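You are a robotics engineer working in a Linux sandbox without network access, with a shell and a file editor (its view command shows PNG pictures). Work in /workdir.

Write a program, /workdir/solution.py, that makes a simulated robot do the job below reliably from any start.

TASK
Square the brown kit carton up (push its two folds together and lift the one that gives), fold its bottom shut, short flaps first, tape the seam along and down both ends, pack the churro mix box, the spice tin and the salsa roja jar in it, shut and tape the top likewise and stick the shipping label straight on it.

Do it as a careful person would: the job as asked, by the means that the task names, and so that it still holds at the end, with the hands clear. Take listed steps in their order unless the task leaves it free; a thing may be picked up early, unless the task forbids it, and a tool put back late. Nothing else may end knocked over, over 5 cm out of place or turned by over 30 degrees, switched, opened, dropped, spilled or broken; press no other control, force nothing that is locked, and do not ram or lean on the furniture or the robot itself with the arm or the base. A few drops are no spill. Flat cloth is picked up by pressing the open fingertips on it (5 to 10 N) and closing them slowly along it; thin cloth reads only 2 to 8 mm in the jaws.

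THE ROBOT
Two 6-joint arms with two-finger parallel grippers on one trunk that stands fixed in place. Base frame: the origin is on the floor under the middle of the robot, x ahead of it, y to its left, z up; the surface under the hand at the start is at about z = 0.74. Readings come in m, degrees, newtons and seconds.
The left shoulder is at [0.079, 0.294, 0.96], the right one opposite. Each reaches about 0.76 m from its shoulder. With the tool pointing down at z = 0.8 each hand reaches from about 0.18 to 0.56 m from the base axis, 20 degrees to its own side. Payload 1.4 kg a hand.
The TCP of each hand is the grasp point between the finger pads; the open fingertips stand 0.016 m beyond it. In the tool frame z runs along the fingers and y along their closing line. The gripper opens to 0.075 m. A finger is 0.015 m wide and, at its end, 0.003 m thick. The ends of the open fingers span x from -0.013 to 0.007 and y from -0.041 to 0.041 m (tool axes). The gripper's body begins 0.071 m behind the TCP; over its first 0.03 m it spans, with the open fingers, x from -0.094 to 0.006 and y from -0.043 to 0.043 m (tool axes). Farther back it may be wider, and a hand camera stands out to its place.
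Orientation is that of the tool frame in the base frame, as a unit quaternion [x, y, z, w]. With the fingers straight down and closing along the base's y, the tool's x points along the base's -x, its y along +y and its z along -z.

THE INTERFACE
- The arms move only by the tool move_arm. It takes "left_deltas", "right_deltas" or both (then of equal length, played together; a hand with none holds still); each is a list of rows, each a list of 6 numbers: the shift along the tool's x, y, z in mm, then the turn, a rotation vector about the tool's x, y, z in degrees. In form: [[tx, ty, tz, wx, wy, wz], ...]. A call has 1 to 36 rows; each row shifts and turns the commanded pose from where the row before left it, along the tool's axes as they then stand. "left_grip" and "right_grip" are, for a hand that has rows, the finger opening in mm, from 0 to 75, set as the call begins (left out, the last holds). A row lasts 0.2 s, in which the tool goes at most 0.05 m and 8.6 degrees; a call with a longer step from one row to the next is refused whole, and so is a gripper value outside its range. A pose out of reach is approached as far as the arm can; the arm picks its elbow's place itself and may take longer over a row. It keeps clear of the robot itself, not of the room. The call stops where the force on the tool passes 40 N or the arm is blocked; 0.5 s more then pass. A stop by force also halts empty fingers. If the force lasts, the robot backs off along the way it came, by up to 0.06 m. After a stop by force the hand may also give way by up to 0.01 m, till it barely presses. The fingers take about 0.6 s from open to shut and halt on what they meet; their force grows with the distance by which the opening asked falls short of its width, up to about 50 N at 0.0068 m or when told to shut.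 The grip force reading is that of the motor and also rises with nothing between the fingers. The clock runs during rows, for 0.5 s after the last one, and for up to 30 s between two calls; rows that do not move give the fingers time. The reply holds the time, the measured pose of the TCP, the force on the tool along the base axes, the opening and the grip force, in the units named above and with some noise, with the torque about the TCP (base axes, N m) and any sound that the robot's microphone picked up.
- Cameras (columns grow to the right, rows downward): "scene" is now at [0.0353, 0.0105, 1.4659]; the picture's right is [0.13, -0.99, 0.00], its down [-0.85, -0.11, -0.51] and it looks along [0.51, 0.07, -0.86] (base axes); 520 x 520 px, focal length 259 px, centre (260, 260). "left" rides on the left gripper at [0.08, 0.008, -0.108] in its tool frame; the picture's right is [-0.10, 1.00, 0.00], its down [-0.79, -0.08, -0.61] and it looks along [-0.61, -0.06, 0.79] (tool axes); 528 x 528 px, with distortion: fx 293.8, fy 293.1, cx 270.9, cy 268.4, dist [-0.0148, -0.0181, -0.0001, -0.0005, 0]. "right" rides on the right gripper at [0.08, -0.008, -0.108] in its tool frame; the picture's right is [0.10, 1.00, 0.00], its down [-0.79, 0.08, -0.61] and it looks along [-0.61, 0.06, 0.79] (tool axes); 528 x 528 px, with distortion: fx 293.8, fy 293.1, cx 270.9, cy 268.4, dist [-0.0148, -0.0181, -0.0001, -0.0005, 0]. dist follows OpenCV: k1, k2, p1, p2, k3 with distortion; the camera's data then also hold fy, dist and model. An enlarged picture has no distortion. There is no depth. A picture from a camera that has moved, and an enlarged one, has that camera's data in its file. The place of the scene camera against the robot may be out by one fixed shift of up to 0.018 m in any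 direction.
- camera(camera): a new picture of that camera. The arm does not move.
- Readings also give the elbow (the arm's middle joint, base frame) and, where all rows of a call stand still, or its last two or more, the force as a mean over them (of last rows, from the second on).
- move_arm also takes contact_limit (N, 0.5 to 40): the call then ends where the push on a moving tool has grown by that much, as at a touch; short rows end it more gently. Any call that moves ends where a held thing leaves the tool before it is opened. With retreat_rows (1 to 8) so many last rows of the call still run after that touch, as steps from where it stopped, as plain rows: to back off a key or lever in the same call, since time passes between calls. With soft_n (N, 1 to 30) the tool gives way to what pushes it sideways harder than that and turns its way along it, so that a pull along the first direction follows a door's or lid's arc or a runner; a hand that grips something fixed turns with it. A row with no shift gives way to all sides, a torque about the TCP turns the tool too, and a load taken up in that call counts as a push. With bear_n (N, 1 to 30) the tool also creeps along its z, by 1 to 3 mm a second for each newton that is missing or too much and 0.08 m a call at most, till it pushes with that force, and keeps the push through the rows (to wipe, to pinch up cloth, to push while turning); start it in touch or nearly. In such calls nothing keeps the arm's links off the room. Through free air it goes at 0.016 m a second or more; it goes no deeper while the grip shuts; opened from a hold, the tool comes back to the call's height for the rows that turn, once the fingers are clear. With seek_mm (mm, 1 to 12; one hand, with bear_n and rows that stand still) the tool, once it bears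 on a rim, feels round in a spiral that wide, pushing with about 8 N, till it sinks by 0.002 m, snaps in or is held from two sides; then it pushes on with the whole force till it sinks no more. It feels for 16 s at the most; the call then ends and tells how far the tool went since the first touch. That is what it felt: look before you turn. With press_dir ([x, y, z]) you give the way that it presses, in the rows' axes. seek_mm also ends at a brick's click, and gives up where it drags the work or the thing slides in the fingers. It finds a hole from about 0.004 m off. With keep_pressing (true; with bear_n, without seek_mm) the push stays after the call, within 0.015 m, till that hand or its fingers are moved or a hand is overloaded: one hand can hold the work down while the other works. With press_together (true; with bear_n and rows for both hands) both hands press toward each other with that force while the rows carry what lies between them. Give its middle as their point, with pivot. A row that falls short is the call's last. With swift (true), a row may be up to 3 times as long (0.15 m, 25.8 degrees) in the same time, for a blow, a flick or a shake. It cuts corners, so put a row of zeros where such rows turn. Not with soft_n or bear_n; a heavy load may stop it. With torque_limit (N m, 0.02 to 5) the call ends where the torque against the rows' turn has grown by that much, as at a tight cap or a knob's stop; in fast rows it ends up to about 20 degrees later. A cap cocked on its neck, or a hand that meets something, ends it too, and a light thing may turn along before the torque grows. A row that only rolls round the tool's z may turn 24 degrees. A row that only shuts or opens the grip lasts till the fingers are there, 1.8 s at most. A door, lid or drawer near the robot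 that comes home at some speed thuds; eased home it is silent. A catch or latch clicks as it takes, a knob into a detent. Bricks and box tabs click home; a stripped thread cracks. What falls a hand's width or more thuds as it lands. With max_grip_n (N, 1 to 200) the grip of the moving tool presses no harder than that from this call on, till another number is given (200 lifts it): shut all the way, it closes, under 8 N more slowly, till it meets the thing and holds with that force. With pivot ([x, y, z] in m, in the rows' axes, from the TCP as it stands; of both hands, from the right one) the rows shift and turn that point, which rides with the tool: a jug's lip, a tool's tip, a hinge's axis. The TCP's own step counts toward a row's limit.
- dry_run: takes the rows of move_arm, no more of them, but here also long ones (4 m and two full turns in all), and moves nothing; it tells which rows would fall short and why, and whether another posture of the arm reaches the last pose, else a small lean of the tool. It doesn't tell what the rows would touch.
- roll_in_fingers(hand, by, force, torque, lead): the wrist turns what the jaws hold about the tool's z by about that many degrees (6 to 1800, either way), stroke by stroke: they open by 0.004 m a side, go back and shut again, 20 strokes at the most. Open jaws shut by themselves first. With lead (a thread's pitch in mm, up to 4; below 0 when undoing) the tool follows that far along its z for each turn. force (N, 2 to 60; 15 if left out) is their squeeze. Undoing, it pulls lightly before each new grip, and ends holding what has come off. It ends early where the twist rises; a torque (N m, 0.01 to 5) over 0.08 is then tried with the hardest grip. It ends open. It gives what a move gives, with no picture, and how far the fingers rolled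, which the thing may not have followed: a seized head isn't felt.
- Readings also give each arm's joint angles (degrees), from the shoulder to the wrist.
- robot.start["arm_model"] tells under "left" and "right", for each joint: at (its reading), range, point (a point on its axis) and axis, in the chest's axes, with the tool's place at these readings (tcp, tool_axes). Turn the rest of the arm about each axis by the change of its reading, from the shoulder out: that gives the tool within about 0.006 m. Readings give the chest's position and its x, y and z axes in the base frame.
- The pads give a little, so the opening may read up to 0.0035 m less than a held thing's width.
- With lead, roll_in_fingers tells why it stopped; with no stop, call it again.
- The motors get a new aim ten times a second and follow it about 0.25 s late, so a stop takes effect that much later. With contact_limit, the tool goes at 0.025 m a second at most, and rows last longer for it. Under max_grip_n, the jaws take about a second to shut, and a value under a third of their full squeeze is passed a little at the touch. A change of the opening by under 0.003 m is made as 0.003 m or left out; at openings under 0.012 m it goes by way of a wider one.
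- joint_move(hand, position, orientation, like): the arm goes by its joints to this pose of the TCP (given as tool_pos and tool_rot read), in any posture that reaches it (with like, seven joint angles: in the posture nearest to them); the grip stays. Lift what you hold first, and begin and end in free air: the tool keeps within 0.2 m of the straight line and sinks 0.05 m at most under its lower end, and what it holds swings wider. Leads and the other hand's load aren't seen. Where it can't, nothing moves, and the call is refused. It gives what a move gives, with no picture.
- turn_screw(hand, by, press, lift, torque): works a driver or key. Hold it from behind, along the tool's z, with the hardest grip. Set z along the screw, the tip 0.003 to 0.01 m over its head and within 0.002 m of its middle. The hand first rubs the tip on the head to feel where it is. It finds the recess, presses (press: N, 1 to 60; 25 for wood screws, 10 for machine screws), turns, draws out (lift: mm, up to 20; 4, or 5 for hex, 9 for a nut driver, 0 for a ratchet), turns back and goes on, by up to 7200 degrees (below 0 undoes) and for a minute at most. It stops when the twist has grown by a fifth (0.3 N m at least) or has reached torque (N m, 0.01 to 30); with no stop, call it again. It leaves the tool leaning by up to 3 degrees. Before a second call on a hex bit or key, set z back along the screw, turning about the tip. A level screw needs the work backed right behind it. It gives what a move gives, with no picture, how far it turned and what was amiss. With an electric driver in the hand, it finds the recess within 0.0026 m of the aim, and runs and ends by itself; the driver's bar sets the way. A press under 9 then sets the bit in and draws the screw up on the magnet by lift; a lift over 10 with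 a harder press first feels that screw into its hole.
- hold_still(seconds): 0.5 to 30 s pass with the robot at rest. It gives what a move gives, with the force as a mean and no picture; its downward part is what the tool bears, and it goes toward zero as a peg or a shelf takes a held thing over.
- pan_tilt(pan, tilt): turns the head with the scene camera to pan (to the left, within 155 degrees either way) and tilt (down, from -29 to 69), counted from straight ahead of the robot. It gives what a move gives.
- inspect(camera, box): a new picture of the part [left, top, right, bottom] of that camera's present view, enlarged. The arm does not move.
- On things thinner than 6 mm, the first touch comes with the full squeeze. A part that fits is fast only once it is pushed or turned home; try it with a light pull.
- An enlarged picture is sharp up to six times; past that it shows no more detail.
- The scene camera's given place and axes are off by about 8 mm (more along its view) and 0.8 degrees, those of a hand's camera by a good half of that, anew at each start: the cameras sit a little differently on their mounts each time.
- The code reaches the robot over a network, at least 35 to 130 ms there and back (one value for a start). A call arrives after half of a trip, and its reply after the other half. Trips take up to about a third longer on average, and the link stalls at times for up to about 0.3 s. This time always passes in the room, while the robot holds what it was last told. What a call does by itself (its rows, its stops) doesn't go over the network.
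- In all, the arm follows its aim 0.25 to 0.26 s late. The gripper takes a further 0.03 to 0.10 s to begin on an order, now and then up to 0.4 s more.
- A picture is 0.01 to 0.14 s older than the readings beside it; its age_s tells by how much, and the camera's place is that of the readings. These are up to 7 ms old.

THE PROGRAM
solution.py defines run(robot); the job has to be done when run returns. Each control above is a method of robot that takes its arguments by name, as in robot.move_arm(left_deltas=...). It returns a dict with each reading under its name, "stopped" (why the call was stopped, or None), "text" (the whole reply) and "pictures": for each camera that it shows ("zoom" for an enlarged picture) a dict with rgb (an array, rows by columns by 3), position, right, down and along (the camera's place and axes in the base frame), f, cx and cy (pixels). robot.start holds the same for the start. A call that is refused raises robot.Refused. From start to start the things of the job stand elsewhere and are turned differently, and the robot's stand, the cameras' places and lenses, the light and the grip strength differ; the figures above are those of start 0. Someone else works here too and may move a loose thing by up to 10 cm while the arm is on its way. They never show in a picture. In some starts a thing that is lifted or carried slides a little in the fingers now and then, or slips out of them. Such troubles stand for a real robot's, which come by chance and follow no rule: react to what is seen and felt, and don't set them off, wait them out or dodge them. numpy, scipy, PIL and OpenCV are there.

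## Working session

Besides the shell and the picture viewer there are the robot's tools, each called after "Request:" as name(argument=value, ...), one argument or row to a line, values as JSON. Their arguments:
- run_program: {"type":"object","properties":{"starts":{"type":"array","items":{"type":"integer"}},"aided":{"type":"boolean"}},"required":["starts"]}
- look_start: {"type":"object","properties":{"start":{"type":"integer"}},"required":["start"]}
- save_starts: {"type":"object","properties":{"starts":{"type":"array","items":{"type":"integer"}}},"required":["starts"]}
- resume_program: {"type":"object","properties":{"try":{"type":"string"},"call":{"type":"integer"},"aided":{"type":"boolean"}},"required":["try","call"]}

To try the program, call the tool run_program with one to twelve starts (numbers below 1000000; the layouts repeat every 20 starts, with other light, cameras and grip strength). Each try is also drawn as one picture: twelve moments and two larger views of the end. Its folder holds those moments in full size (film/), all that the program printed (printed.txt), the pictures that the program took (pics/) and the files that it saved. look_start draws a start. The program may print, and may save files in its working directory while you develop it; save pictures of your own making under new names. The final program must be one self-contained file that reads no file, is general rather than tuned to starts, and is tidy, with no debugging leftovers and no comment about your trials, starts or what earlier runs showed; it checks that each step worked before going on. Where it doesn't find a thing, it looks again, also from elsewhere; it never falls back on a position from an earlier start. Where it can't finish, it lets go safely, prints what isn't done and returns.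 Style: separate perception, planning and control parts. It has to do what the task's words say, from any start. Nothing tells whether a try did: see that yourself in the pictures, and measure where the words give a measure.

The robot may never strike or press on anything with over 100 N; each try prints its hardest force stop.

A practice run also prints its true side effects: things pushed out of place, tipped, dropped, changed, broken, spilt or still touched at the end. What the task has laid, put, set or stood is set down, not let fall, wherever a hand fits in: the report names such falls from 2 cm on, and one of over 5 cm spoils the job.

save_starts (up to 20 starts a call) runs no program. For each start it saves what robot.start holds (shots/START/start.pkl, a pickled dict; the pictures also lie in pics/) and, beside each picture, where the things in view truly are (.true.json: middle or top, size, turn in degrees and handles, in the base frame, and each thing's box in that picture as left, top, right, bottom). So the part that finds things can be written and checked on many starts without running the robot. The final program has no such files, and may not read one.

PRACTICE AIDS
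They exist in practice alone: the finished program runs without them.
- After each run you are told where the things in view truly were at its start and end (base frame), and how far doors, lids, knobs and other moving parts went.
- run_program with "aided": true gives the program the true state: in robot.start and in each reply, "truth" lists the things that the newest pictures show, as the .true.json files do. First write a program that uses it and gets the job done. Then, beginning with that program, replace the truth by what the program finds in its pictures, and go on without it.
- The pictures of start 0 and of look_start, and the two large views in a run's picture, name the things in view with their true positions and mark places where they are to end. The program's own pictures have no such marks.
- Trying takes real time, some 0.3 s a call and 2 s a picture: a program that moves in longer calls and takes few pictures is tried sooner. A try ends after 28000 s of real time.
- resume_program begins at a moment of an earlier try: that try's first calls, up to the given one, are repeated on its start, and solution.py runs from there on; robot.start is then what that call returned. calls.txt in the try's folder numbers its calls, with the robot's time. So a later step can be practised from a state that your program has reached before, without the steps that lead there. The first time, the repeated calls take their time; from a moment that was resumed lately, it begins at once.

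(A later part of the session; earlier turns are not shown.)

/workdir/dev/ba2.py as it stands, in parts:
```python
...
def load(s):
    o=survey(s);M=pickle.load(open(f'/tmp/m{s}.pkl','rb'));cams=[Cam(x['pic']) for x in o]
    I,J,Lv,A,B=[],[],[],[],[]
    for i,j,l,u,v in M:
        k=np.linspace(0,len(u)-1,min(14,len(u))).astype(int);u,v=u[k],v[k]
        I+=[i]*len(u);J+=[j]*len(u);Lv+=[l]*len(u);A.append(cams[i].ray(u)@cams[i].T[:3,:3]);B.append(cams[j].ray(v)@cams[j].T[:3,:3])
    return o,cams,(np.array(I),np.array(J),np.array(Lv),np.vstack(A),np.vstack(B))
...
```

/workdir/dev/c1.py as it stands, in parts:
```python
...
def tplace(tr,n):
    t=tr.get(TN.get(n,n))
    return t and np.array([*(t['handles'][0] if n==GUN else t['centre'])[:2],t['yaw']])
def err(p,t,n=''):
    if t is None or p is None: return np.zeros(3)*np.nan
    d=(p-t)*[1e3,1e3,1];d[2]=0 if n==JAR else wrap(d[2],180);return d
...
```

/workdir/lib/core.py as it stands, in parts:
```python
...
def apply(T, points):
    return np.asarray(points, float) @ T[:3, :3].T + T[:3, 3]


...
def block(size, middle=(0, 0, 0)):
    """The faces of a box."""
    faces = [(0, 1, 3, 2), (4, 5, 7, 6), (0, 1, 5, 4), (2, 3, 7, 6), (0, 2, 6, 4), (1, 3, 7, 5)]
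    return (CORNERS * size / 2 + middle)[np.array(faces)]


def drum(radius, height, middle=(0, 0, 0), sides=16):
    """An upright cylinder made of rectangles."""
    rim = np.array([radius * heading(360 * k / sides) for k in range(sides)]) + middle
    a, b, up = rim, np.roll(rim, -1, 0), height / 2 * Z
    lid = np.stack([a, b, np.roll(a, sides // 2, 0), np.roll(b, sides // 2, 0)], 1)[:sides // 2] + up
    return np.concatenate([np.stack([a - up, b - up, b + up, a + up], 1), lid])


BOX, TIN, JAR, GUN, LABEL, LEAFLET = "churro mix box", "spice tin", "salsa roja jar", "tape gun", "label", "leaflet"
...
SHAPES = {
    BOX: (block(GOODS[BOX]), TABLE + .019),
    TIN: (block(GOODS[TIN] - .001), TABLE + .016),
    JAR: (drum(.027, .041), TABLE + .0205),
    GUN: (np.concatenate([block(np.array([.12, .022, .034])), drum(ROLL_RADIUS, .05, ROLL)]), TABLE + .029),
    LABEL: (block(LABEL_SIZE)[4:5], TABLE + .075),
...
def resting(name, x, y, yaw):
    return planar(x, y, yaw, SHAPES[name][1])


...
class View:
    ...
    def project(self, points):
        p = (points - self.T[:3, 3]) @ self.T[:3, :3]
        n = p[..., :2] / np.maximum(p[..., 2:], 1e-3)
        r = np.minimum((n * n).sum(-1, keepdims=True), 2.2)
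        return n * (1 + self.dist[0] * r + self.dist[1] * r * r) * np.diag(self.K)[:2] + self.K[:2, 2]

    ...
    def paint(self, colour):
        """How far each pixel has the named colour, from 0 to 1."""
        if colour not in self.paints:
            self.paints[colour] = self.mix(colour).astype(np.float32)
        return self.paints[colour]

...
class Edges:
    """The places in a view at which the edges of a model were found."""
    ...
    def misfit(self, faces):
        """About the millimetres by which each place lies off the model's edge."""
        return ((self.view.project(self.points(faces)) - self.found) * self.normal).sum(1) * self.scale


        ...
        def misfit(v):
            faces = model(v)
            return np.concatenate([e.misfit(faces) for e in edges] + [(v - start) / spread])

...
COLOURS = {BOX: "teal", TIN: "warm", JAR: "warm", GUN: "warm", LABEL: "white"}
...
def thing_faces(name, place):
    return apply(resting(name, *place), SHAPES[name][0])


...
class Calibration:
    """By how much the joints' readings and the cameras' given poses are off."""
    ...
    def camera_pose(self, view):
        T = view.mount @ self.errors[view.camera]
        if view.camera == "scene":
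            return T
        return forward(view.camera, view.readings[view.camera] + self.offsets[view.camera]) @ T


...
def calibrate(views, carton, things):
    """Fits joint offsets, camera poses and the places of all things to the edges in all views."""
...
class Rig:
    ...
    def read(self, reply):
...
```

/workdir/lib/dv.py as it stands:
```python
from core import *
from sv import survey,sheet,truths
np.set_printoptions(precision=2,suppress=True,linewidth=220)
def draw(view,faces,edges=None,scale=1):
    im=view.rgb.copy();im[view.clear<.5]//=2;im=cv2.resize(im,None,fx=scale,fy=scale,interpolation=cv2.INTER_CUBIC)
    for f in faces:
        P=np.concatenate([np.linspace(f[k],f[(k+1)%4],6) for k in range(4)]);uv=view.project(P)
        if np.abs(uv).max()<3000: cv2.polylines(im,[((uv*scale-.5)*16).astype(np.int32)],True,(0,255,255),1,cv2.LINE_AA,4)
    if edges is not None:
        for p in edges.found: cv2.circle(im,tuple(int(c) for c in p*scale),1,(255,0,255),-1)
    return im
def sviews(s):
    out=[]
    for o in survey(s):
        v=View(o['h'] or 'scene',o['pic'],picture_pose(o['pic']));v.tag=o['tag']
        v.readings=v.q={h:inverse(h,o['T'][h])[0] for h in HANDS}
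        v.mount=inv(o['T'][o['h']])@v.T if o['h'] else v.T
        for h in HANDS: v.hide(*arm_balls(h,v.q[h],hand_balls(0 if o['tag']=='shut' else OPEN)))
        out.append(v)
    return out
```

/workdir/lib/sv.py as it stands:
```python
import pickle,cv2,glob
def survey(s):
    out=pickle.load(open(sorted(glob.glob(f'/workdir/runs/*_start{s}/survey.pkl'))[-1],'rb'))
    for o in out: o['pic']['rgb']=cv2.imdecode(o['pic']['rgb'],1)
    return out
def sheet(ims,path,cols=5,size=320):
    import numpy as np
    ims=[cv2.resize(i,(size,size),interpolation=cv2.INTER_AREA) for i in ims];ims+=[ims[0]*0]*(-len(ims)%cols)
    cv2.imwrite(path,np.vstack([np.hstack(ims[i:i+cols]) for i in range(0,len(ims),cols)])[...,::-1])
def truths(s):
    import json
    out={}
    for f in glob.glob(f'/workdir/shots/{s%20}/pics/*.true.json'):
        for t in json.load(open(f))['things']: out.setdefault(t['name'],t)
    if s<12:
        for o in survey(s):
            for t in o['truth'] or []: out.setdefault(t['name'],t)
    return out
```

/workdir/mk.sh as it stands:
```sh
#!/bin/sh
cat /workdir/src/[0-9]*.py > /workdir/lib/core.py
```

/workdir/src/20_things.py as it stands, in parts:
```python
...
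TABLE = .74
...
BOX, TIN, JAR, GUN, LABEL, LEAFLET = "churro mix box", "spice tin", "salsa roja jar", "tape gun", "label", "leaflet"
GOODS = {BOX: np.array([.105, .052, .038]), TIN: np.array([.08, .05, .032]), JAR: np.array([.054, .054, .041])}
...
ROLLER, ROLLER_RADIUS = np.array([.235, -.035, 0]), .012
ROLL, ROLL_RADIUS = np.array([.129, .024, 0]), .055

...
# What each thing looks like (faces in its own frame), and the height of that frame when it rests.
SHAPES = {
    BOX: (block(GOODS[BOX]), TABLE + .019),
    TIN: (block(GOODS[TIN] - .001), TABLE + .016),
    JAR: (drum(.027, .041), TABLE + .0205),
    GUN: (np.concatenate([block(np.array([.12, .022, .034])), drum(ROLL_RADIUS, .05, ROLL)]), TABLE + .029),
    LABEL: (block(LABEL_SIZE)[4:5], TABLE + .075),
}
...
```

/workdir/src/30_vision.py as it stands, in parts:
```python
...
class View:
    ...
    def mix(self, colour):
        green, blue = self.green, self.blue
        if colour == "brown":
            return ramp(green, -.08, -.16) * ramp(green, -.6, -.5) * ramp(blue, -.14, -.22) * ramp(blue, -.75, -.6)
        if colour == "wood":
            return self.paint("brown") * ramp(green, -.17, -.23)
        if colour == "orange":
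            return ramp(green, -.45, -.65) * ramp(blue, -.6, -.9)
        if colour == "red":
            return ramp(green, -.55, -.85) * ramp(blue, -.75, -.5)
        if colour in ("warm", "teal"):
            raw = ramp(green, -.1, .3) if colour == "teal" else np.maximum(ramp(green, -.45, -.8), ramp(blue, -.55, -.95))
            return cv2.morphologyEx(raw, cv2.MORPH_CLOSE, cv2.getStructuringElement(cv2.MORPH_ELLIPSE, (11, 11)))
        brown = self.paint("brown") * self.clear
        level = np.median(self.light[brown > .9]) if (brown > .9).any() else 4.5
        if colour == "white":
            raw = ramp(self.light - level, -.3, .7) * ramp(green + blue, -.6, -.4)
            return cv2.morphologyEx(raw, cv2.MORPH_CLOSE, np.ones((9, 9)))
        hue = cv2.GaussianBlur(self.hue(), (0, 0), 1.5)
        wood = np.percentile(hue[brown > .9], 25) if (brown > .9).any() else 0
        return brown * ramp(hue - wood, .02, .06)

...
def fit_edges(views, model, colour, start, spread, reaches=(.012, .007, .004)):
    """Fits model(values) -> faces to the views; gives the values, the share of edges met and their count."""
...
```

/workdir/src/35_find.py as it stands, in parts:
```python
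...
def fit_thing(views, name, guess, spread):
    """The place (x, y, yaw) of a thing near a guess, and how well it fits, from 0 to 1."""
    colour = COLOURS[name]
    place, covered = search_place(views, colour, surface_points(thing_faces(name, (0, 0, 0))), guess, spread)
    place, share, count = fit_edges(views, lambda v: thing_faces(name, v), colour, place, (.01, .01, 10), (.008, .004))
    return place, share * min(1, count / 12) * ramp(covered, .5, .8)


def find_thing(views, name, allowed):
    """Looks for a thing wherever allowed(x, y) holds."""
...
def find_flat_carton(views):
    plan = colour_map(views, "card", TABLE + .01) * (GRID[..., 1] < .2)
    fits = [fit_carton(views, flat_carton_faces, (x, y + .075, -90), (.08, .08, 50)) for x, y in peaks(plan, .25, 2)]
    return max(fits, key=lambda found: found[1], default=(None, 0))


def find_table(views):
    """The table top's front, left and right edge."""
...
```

View /workdir/m2.png

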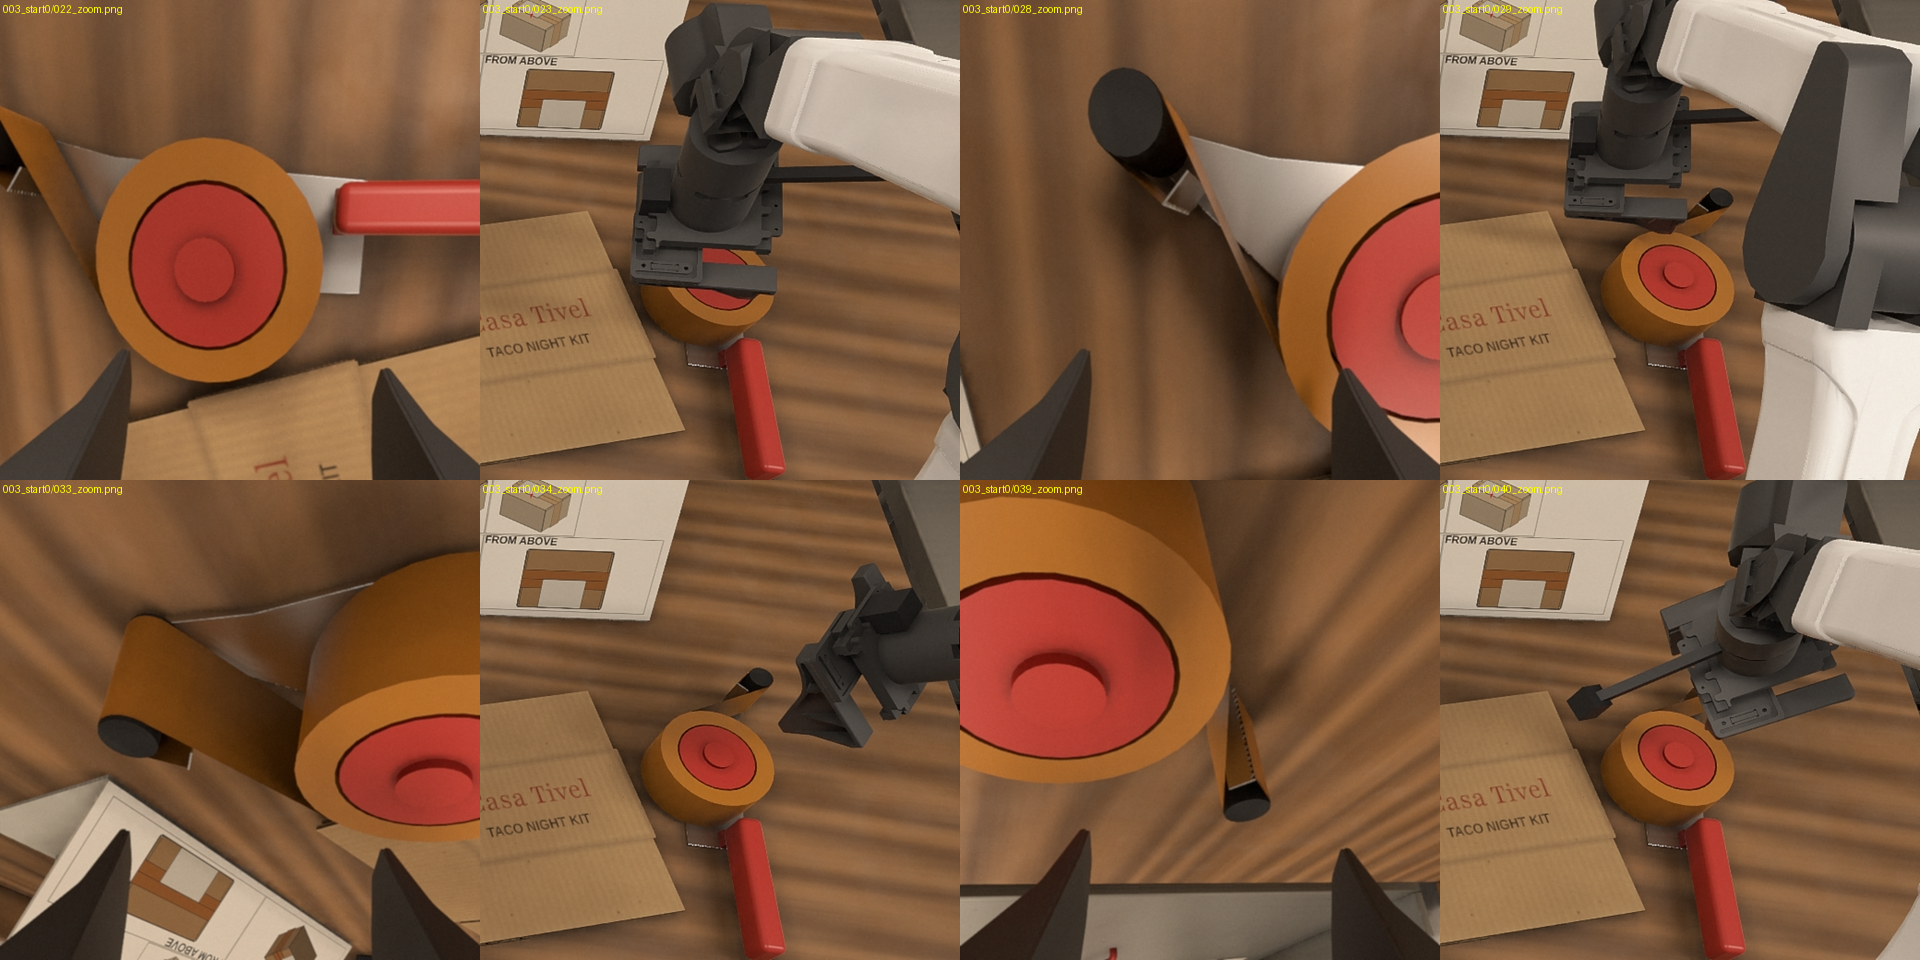

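```bash
cd /workdir && cat > dev/c5.py <<'E'
import sys;sys.path.insert(0,'/workdir/lib');sys.path.insert(0,'/workdir/dev')
from dv import *
from c1 import tplace,err
import time,pickle,os
np.set_printoptions(precision=1)
for s in map(int,sys.argv[1:]):
    V=[v for v in sviews(s) if v.tag!='shut'][1:];tr=truths(s);t0=time.time();vs=V[:3]
    V=vs+[V[k] for k in (3,4,5,6,8,11,12,13,14,16)]
    c,q=find_flat_carton(vs);th={};qs=[q]
    table=find_table(vs)
    found={n:find_thing(vs,n,whereabouts(n,c,table)) for n in SHAPES}
    th={n:p for n,(p,q) in found.items() if q>.3}
    t1=time.time();cal,c2,th2,share=calibrate(V,c,th);t2=time.time()
    table=find_table(V[:3])
    f2={n:max(find_thing(V,n,whereabouts(n,c2,table)),fit_thing(V,n,th2[n],(.005,.005,3)) if n in th2 else (None,0),key=lambda f:f[1]) for n in SHAPES}
    e0=err(c2,tplace(tr,'brown kit carton'))
    print(s,'q',(np.array([q]+[f[1] for f in found.values()])*100).round(),f'sh {share:.2f} t {t1-t0:.1f} {t2-t1:.1f} {time.time()-t2:.1f}','C',e0,*[f'{n[:3]} {q:.2f} {err(p,tplace(tr,n),n)-e0*[1,1,0]}' for n,(p,q) in f2.items()],flush=True)
E
cat >> src/35_find.py <<'E'


def whereabouts(name, carton, table):
    """Where on the table a thing is looked for: the tape gun right of the carton, the rest left of it."""
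    front, left, right = table
    low, high = (right, carton[1]) if name == GUN else (carton[1] - .1, left + .02)
    return lambda x, y: (x > front - .02) & (x < front + .55) & (y > low) & (y < high)
E
./mk.sh; (OMP_NUM_THREADS=1 OPENBLAS_NUM_THREADS=1 python dev/c5.py 0 1 2 3 4 5 > /tmp/a.txt 2>&1 &) ; OMP_NUM_THREADS=1 OPENBLAS_NUM_THREADS=1 python dev/c5.py 6 7 8 9 10 11 > /tmp/b.txt 2>&1; sleep 5; cat /tmp/a.txt /tmp/b.txt
```

```text
0 q [45. 91. 95. 93. 57. 89.] sh 0.87 t 1.5 6.8 5.7 C [ 7.3 -0.9 -0.5] chu 0.77 [ 2.1 -0.9  0.1] spi 0.37 [ 0.7 -0.7 -0. ] sal 0.39 [ 1.7 -1.7  0. ] tap 0.42 [ 1.8 -0.7  0.7] lab 0.63 [ 0.3 -2.6 -0.3]
1 q [ 92. 100.  88.  92.  55. 100.] sh 0.91 t 1.4 7.3 5.8 C [-8.8  0.1  0. ] chu 0.89 [ 2.1 -0.5 -0.5] spi 0.60 [ 1.3 -0.6 -0.7] sal 0.66 [ 2.5 -0.1  0. ] tap 0.48 [2.2 0.5 2.5] lab 0.84 [ 1.1 -0.9 -0.4]
2 q [37. 72. 89. 82. 64. 84.] sh 0.81 t 1.2 6.5 5.2 C [ 1.9 -0.7 -0.2] chu 0.70 [ 3.3 -2.  -0.9] spi 0.33 [ 2.7 -2.3  0.4] sal 0.41 [4.6 0.3 0. ] tap 0.35 [-3.4  1.7  2. ] lab 0.64 [ 3.4 -3.2 -1. ]
3 q [95. 66. 83. 89. 45. 97.] sh 0.89 t 1.3 7.6 5.5 C [-7.6 -5.3 -0.2] chu 0.74 [ 1.9 -1.1 -0. ] spi 0.36 [ 0.2 -1.3  0.4] sal 0.32 [ 2.3 -1.4  0. ] tap 0.33 [ 1.   3.8 -1. ] lab 0.90 [ 0.1 -1.4 -0. ]
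4 q [65. 83. 43. 63. 16. 98.] sh 0.89 t 1.4 5.4 5.2 C [-0.6  3.8  0.3] chu 0.90 [-3.7 -1.5  1.1] spi 0.11 [-0.4  0.7  0.4] sal 0.20 [-4.2 -1.5  0. ] tap 0.18 [-6.1 -8.3  7. ] lab 0.79 [-4.4  0.7  0.8]
5 q [45. 96. 66. 70. 60. 83.] sh 0.90 t 1.4 7.2 4.8 C [-0.2 -2.6  0.2] chu 0.83 [ 1.4 -0.3 -0.5] spi 0.42 [ 1.1  0.5 -0.5] sal 0.47 [2.7 0.5 0. ] tap 0.40 [nan nan nan] lab 0.86 [ 1.  -1.5  0.2]
6 q [ 68.  97.  62.  74.  48. 100.] sh 0.85 t 1.4 6.5 5.2 C [ 1.7  4.7 -0.5] chu 0.81 [-0.3 -1.7  0.6] spi 0.21 [ 0.5 -1.3  1.2] sal 0.35 [-0.8 -2.8  0. ] tap 0.30 [8.2 3.2 2.1] lab 0.43 [-2.4 -0.3 -0. ]
7 q [58.  5. 61. 86. 67. 63.] sh 0.89 t 1.4 6.1 4.3 C [-2.5 -0.2  0.1] chu 0.49 [ 0.2 -0.4 -0.4] spi 0.26 [0.1 1.1 1.5] sal 0.55 [0.8 0.4 0. ] tap 0.21 [-13.7  -7.1   3.6] lab 0.81 [-1.4 -0.   0.5]
8 q [ 59. 100.  43.  52.  55.  88.] sh 0.92 t 1.3 6.6 5.2 C [-0.7  1.6  0.4] chu 0.91 [ 0.9 -1.6 -0.8] spi 0.19 [ 2.6 -2.2 -0.3] sal 0.41 [-0.1 -1.   0. ] tap 0.24 [-15.2  -1.9   4. ] lab 0.87 [-1.8 -1.8  0.1]
9 q [49. 87. 87. 89. 61. 79.] sh 0.89 t 1.4 7.3 6.3 C [-5.7 -0.3  0.1] chu 0.91 [ 2.7  0.2 -0.3] spi 0.47 [ 1.7 -1.2  0.7] sal 0.49 [1.1 2.8 0. ] tap 0.31 [ 6.2 -2.3  1.9] lab 0.84 [0.7 1.1 0.3]
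10 q [37. 66. 46. 71. 63. 59.] sh 0.86 t 1.3 6.5 5.7 C [-8.7  0.5 -0.6] chu 0.67 [ 3.9 -1.  -0.7] spi 0.26 [ 3.9 -1.4  0.4] sal 0.39 [ 5.9 -2.1  0. ] tap 0.42 [-2.   0.8 -0.1] lab 0.90 [ 2.5 -3.7 -0.6]
11 q [91. 87. 45. 78. 61. 96.] sh 0.77 t 1.6 7.2 4.5 C [-9.5 -2.4 -0.3] chu 0.62 [ 6.5 -3.7  0.2] spi 0.33 [ 4.2  0.3 -1.2] sal 0.48 [ 4.  -0.1  0. ] tap 0.37 [-3.3 -1.8  1.3] lab 0.68 [ 1.  -2.4 -0.2]
```

```bash
cd /workdir && cat > /tmp/v.py <<'E'
import sys;sys.path.insert(0,'/workdir/lib')
from dv import *
ims=[]
for s,ks in ((4,(1,3,4,18)),(8,(1,3,4,18)),(7,(1,3,4,18))):
    V=sviews(s)
    for k in ks:
        v=V[k];p=v.paint('warm');b=(v.paint('brown')*v.clear)>.9
        print(s,k,'brown med',np.median(v.green[b]).round(2),np.median(v.blue[b]).round(2),np.percentile(v.green[b],2).round(2),np.percentile(v.blue[b],2).round(2))
        ims+=[v.rgb,np.dstack([p*255]*3).astype(np.uint8)]
sheet(ims,'/workdir/m.png',8,240)
E
python /tmp/v.py
```

```text
4 1 brown med -0.35 -0.39 -0.39 -0.46
4 3 brown med -0.35 -0.39 -0.39 -0.46
4 4 brown med -0.28 -0.36 -0.33 -0.43
4 18 brown med -0.26 -0.38 -0.35 -0.44
8 1 brown med -0.35 -0.41 -0.4 -0.48
8 3 brown med -0.34 -0.42 -0.39 -0.48
8 4 brown med -0.33 -0.42 -0.38 -0.5
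8 18 brown med -0.24 -0.37 -0.31 -0.45
7 1 brown med -0.33 -0.42 -0.37 -0.5
7 3 brown med -0.32 -0.42 -0.37 -0.48
7 4 brown med -0.34 -0.42 -0.39 -0.5
7 18 brown med -0.3 -0.41 -0.4 -0.48
```

View /workdir/m.png

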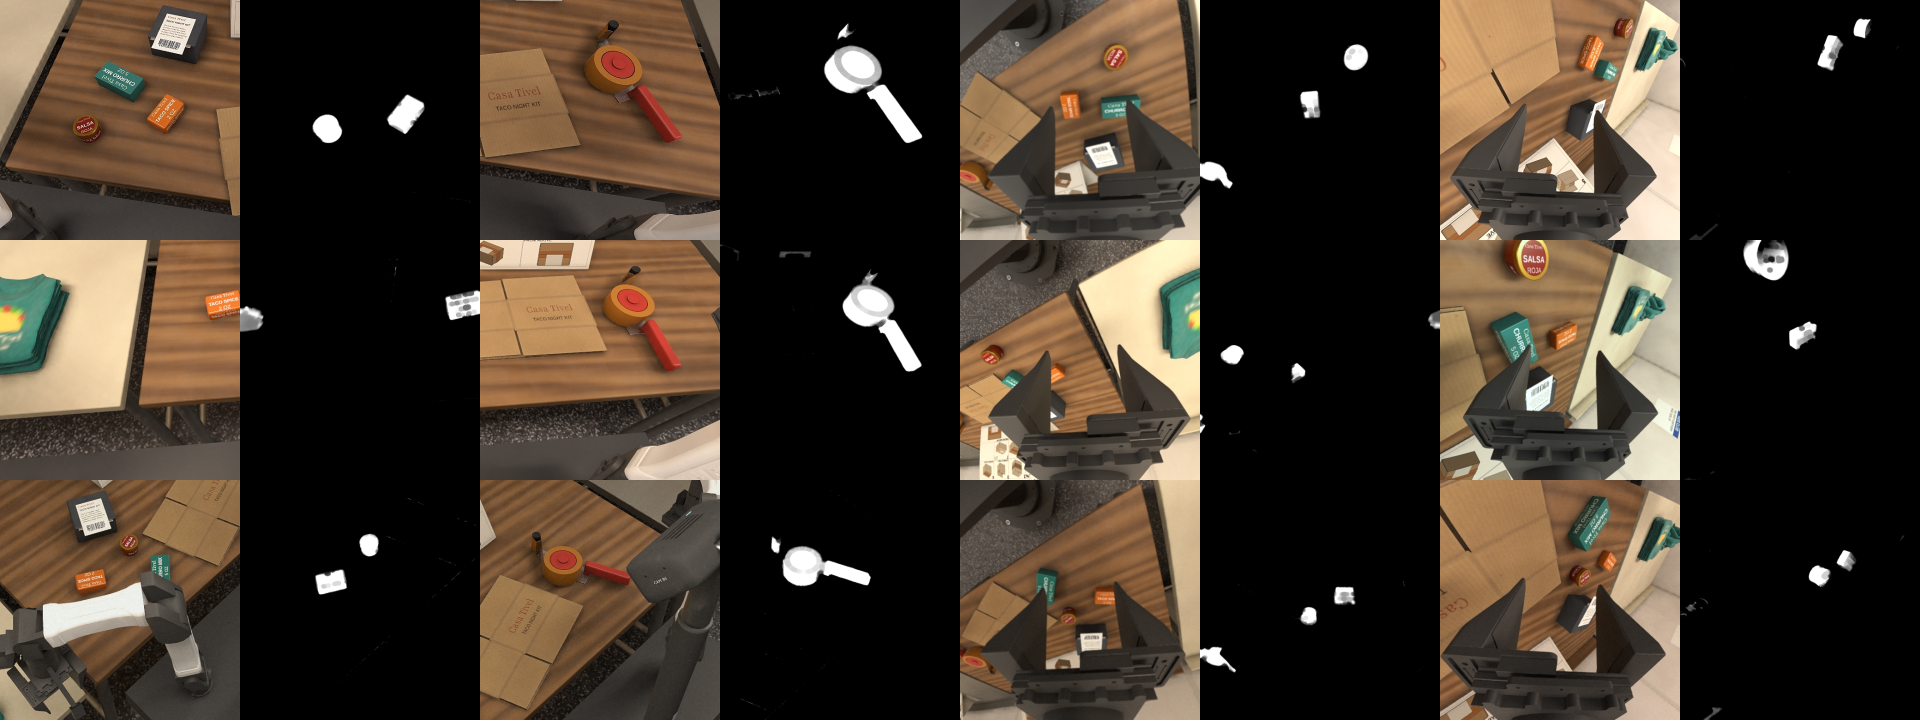

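```bash
cd /workdir && cat > /tmp/v.py <<'E'
import sys;sys.path.insert(0,'/workdir/lib');sys.path.insert(0,'/workdir/dev')
from dv import *
from c1 import tplace
import pickle
pins=pickle.load(open('/workdir/dev/pins.pkl','rb'))
ims=[]
for s in (4,8):
    V=[v for v in sviews(s) if v.tag!='shut'][1:];tr=truths(s)
    cal=Calibration(pins[s][0] if not hasattr(pins[s][0],'values') else pins[s][0].values)
    for v in V: v.T=cal.camera_pose(v)
    for n in (TIN,JAR,GUN):
        F=thing_faces(n,tplace(tr,n));k=0
        for v in V:
            e=Edges(v,F,'warm',.006)
            if len(e.found)>12 and k<3:
                k+=1
                uv=v.project(F.reshape(-1,3));c=(uv.min(0)+uv.max(0))/2;h=(uv.max(0)-uv.min(0)).max()/2+8
                im=draw(v,F if n!=JAR else F[:16],e,4);M=np.float32([[300/(8*h),0,-(c[0]-h)*300/(2*h)],[0,300/(8*h),-(c[1]-h)*300/(2*h)]])
                for p in e.found: cv2.circle(im,tuple(int(c) for c in p*4),3,(255,0,255),-1)
                ims.append(cv2.warpAffine(im,M,(300,300)));print(s,n,v.camera,len(e.found),e.expected,np.percentile(e.misfit(F),[10,50,90]))
sheet(ims,'/workdir/m.png',6,300)
E
python /tmp/v.py
```

```text
Traceback (most recent call last):
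  File "/tmp/v.py", line 9, in <module>
    cal=Calibration(pins[s][0] if not hasattr(pins[s][0],'values') else pins[s][0].values)
  File "/workdir/lib/core.py", line 666, in __init__
    self.offsets = {LEFT: values[6:12], RIGHT: values[18:24]}
                          ~~~~~~^^^^^^
IndexError: invalid index to scalar variable.
```

View /workdir/m.png

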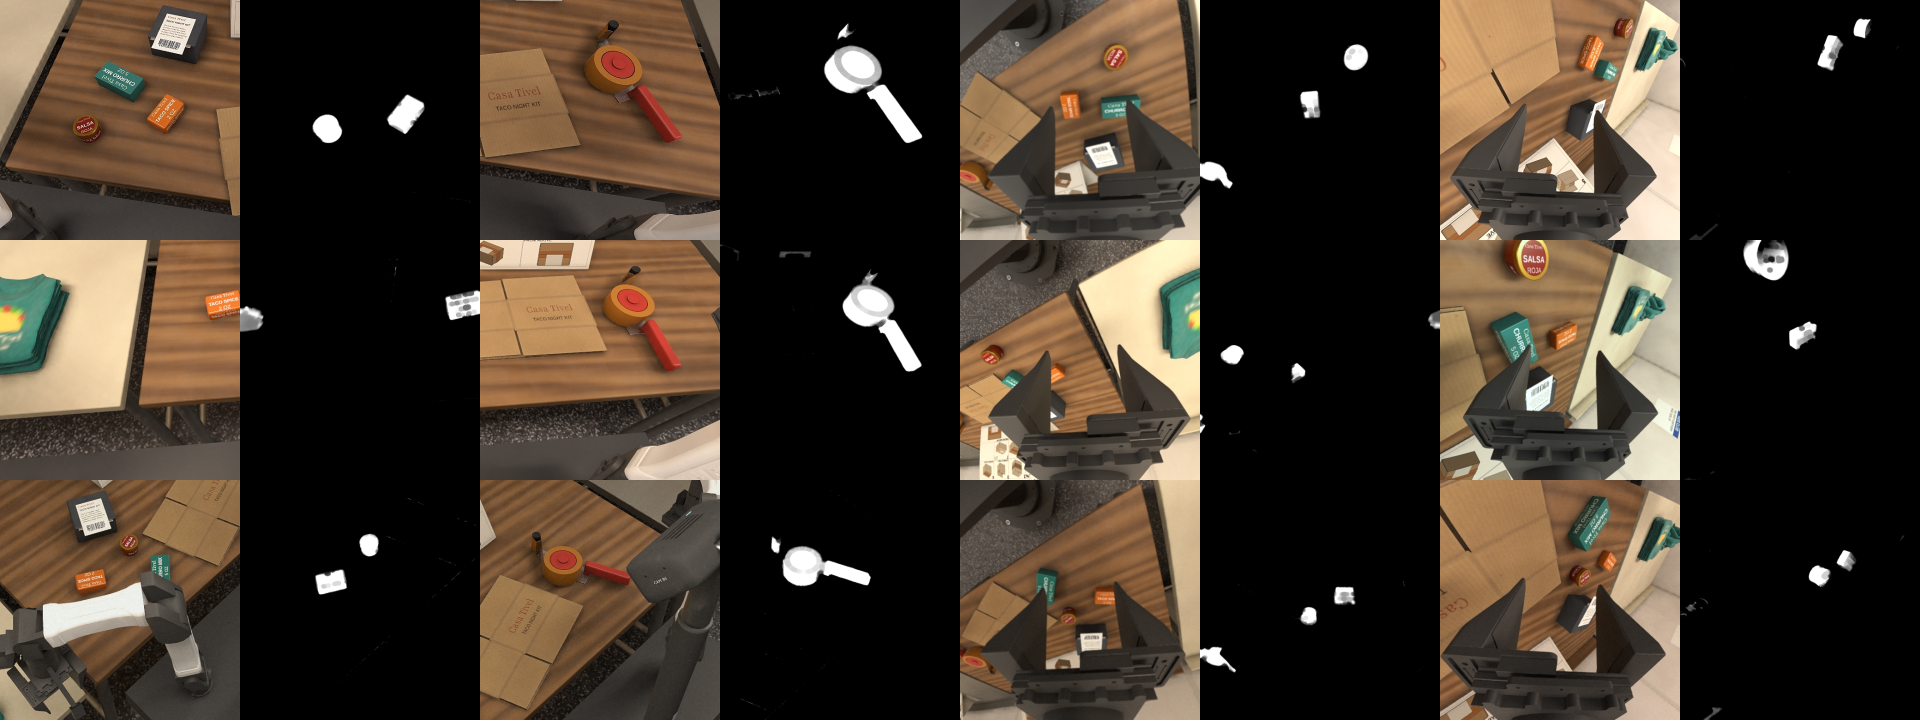

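```bash
cd /workdir && sed -i 's/cal=Calibration(pins.*/cal=Calibration(pins[s][:30])/' /tmp/v.py && python /tmp/v.py && python - <<'E'
from PIL import Image
print(Image.open('/workdir/m.png').size)
E
```

```text
4 spice tin scene 33 38 [0.52 1.97 2.73]
4 spice tin scene 15 17 [0.27 1.77 2.49]
4 spice tin left 19 28 [0.85 1.96 3.64]
4 salsa roja jar scene 31 31 [-0.62  0.92  2.3 ]
4 salsa roja jar left 29 33 [-0.17  1.03  2.9 ]
4 salsa roja jar left 20 23 [-1.21  1.27  3.21]
4 tape gun scene 54 83 [-2.87  1.75  4.03]
4 tape gun left 17 34 [-1.06 -0.23  1.24]
4 tape gun left 18 36 [-1.16 -1.04  0.88]
8 spice tin scene 20 26 [0.88 1.32 2.71]
8 spice tin scene 27 36 [-0.66  0.99  2.61]
8 spice tin left 26 36 [-0.01  0.65  2.16]
8 salsa roja jar scene 29 35 [-0.64  0.89  3.13]
8 salsa roja jar left 30 30 [0.34 1.76 2.54]
8 salsa roja jar left 27 30 [-0.03  0.73  3.49]
8 tape gun scene 72 90 [-1.7   2.09  2.95]
8 tape gun left 44 65 [-0.89  0.16  2.73]
8 tape gun left 64 93 [-0.73  1.54  3.21]
(1800, 900)
```

View /workdir/m.png

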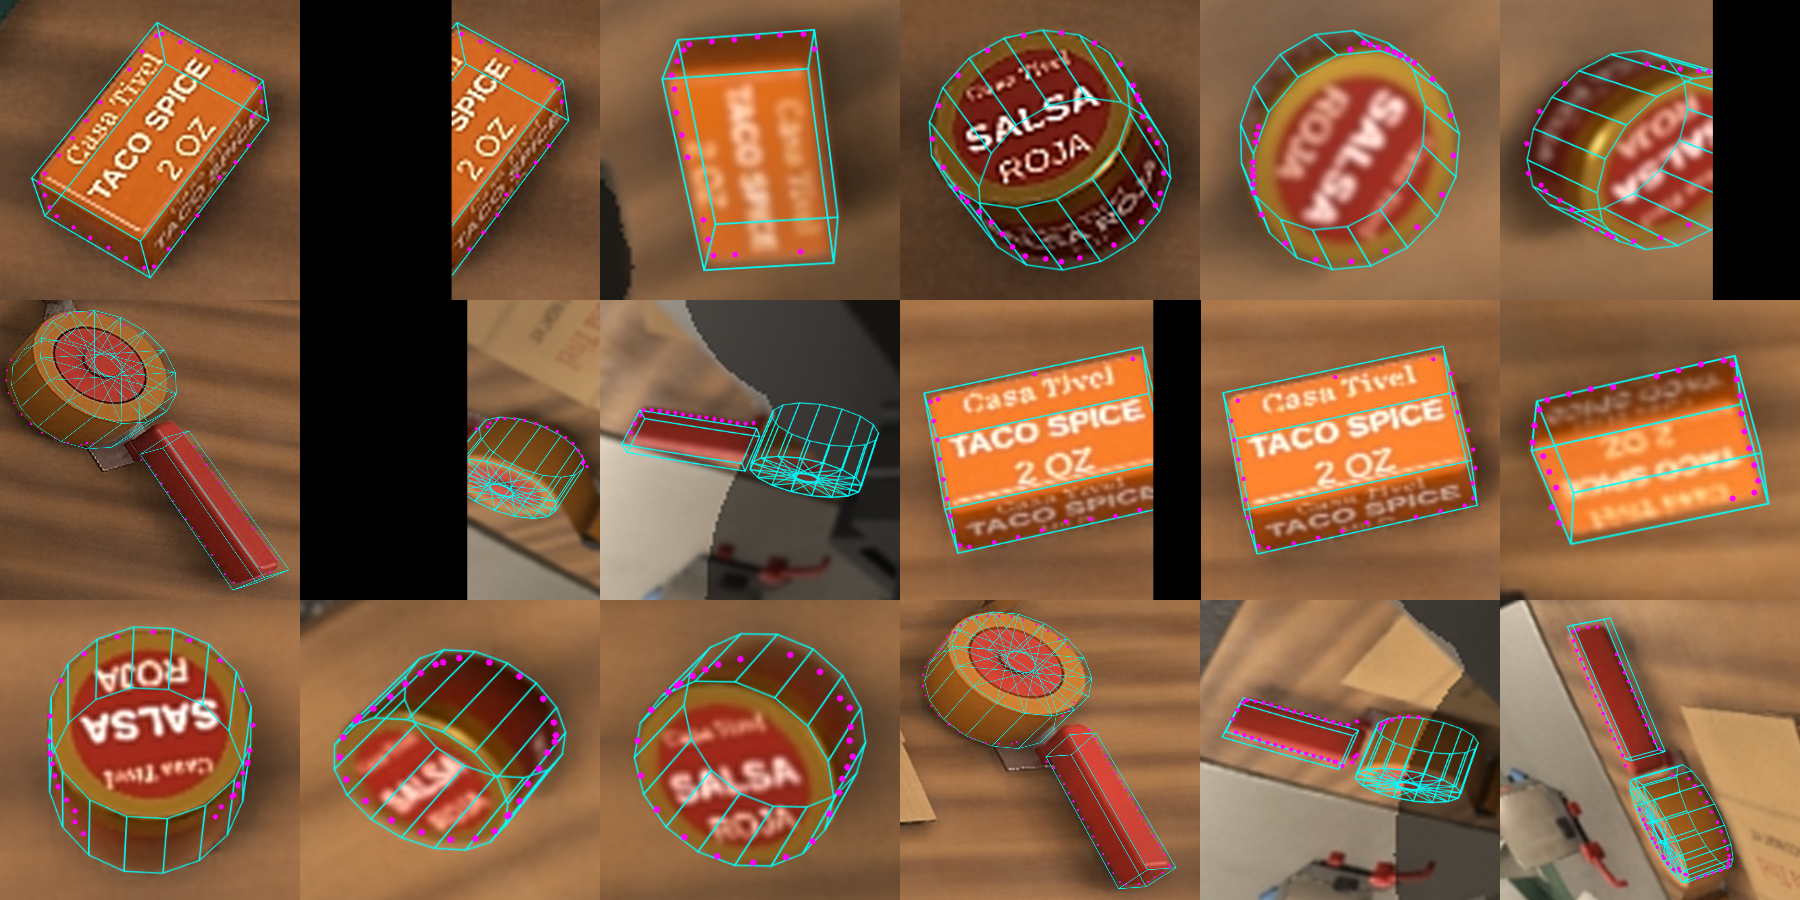

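```bash
cd /workdir && sed -i 's/np.maximum(ramp(green, -.45, -.8), ramp(blue, -.55, -.95))/np.maximum(ramp(green, -.43, -.7), ramp(blue, -.54, -.8))/' src/30_vision.py && ./mk.sh && cat > /tmp/v.py <<'E'
import sys;sys.path.insert(0,'/workdir/lib');sys.path.insert(0,'/workdir/dev')
from dv import *
from c1 import tplace
import pickle
pins=pickle.load(open('/workdir/dev/pins.pkl','rb'))
M={TIN:(lambda v:block(v[:3],[0,0,v[3]]),[.079,.049,.031,0]),BOX:(lambda v:block(v[:3],[0,0,v[3]]),[.105,.052,.038,0]),JAR:(lambda v:drum(v[0],v[1],[0,0,v[2]]),[.027,.041,0]),
GUN:(lambda v:np.concatenate([block(v[:3],v[3:6]),drum(v[6],v[7],v[8:11])]),[.125,.02,.03,.005,0,0,.055,.05,.129,.024,0])}
R={n:[] for n in M}
for s in (0,1,3,4,6,8,9,10):
    V=[v for v in sviews(s) if v.tag!='shut'][1:];tr=truths(s)
    cal=Calibration(pins[s][:30])
    for v in V: v.T=cal.camera_pose(v)
    for n,(m,v0) in M.items():
        T=resting(n,*tplace(tr,n))
        v,sh,c=fit_edges(V,lambda v:apply(T,m(v)),COLOURS[n],np.array(v0),[.005]*len(v0),(.008,.004))
        R[n].append(np.r_[v*1e3,sh])
for n in R: print(n,np.median(R[n],0),np.std(R[n],0))
E
python /tmp/v.py
```

```text
spice tin [77.92 47.98 26.58 -0.53  0.72] [0.99 0.81 2.15 1.23 0.05]
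churro mix box [103.43  51.19  35.88   0.89   0.83] [1.01 0.73 1.15 0.98 0.08]
salsa roja jar [26.42 36.38  1.46  0.72] [0.22 1.86 1.53 0.08]
tape gun [128.19  21.1   29.35   7.18   1.07   1.14  54.82  45.6  132.1   27.2   -1.56   0.67] [1.47 1.07 1.64 1.89 3.33 3.68 0.62 1.8  1.86 2.46 2.09 0.04]
```

```bash
cd /workdir && python - <<'E'
import re
p='src/20_things.py';s=open(p).read()
s=s.replace("ROLL, ROLL_RADIUS = np.array([.129, .024, 0]), .055","ROLL, ROLL_RADIUS = np.array([.132, .026, 0]), .055")
a=s.index("SHAPES = {");b=s.index("    LABEL: (block")
s=s[:a]+'''SHAPES = {
    BOX: (block(GOODS[BOX] - .0015), TABLE + .019),
    TIN: (block(GOODS[TIN] - [.002, .002, .005]), TABLE + .016),
    JAR: (drum(.0265, .037, .001 * Z), TABLE + .0205),
    GUN: (np.concatenate([block(np.array([.128, .021, .03]), .007 * X), drum(ROLL_RADIUS, .046, ROLL)]), TABLE + .029),
'''+s[b:]
open(p,'w').write(s)
E
./mk.sh; export OMP_NUM_THREADS=1 OPENBLAS_NUM_THREADS=1; (python dev/c5.py 0 1 2 3 4 5 > /tmp/a.txt 2>&1 &) ; python dev/c5.py 6 7 8 9 10 11 > /tmp/b.txt 2>&1; sleep 6; cat /tmp/a.txt /tmp/b.txt
```

```text
0 q [45. 50. 89. 87. 87. 89.] sh 0.94 t 2.2 6.5 9.3 C [ 6.8 -1.5 -0.7] chu 0.90 [ 2.2 -1.3  0.1] spi 0.88 [ 2.  -1.  -0.4] sal 0.79 [ 2.2 -3.7  0. ] tap 0.71 [-2.4  0.6 -0. ] lab 0.66 [ 0.5 -3.5 -0.7]
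1 q [ 92.  97.  85.  91.  86. 100.] sh 0.95 t 2.7 8.5 6.7 C [-8.3 -0.2 -0.1] chu 0.96 [ 2.3 -0.9 -0.2] spi 0.88 [ 2.2 -0.4 -0.4] sal 0.87 [ 2.6 -0.8  0. ] tap 0.72 [-2.8  2.8  1.2] lab 0.84 [ 0.8 -1.7 -0.5]
2 q [37. 69. 92. 65. 74. 84.] sh 0.85 t 1.3 6.9 4.5 C [ 0.8  0.5 -0.1] chu 0.76 [ 2.8 -2.1 -0.5] spi 0.67 [ 1.5 -1.3 -0.5] sal 0.73 [ 2.8 -1.2  0. ] tap 0.69 [-4.1  4.   0.3] lab 0.69 [ 1.8 -3.3 -0.9]
3 q [95. 71. 92. 92. 88. 97.] sh 0.93 t 1.6 6.6 6.2 C [-8.6 -5.3 -0.3] chu 0.81 [ 2.4 -1.6  0.2] spi 0.82 [ 1.2 -1.1  0.2] sal 0.78 [ 2.7 -1.9  0. ] tap 0.73 [-2.6  1.8  0.6] lab 0.92 [-0.3 -2.  -0. ]
4 q [65. 96. 96. 96. 78. 98.] sh 0.91 t 1.5 6.3 4.4 C [-0.9  3.9  0.3] chu 0.92 [-3.7 -2.2  0.8] spi 0.64 [-2.5 -2.2  0.5] sal 0.52 [-3.6 -2.5  0. ] tap 0.68 [3.5 1.7 1.9] lab 0.82 [-4.7 -0.   0.8]
5 q [45. 87. 99. 92. 78. 83.] sh 0.93 t 1.1 7.6 5.7 C [-2.2 -0.7  0.2] chu 0.89 [ 1.7 -0.9 -0.7] spi 0.80 [ 1.2  0.  -0.6] sal 0.84 [ 2.4 -0.5  0. ] tap 0.69 [nan nan nan] lab 0.86 [ 0.3 -1.7  0.3]
6 q [ 68. 100. 100. 100.  83. 100.] sh 0.94 t 1.2 6.2 7.1 C [ 1.3  5.2 -0.5] chu 0.96 [-0.7 -1.7  0.5] spi 0.82 [ 0.1 -1.5  0.7] sal 0.84 [-0.4 -2.5  0. ] tap 0.70 [2.2 2.9 0.8] lab 0.41 [-2.8 -0.7 -0. ]
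7 q [58. 10. 86. 89. 81. 63.] sh 0.93 t 2.7 10.2 5.2 C [-2.9 -0.6  0.1] chu 0.68 [ 1.  -0.2 -0.5] spi 0.75 [-1.3 -1.5  0.7] sal 0.88 [ 0.6 -0.4  0. ] tap 0.71 [-0.3  0.7  1.5] lab 0.83 [-1.7 -0.4  0.5]
8 q [59. 94. 81. 71. 84. 88.] sh 0.95 t 1.4 7.2 6.2 C [-0.6  2.2  0.5] chu 0.91 [ 0.6 -2.  -0.4] spi 0.79 [ 0.1 -2.8 -0.5] sal 0.80 [ 0.7 -1.3  0. ] tap 0.75 [-1.6  0.2  0.6] lab 0.86 [-2.3 -1.9  0.1]
9 q [49. 66. 87. 65. 76. 79.] sh 0.92 t 1.1 6.2 5.5 C [-6.   0.4  0.1] chu 0.91 [ 2.  -0.6  0.4] spi 0.87 [ 1.1 -1.5  0.7] sal 0.79 [ 1.3 -0.3  0. ] tap 0.69 [1.1 0.  0.5] lab 0.83 [-0.2  0.3  0.4]
10 q [37. 68. 91. 69. 89. 59.] sh 0.92 t 1.3 7.4 5.4 C [-9.5 -0.2 -0.7] chu 0.79 [ 4.2 -2.  -0.8] spi 0.83 [ 4.9 -1.6 -0.5] sal 0.80 [ 7.  -2.4  0. ] tap 0.75 [-6.1  0.6 -0. ] lab 0.91 [ 2.6 -4.4 -0.7]
11 q [91. 96. 94. 93. 80. 96.] sh 0.82 t 1.1 5.8 5.0 C [-10.9  -2.7  -0.4] chu 0.81 [ 7.9 -4.  -0.4] spi 0.80 [ 4.2 -1.8 -0.8] sal 0.65 [ 3.4 -0.   0. ] tap 0.63 [-8.4  1.2  0.2] lab 0.68 [ 1.5 -3.2 -0.3]
```

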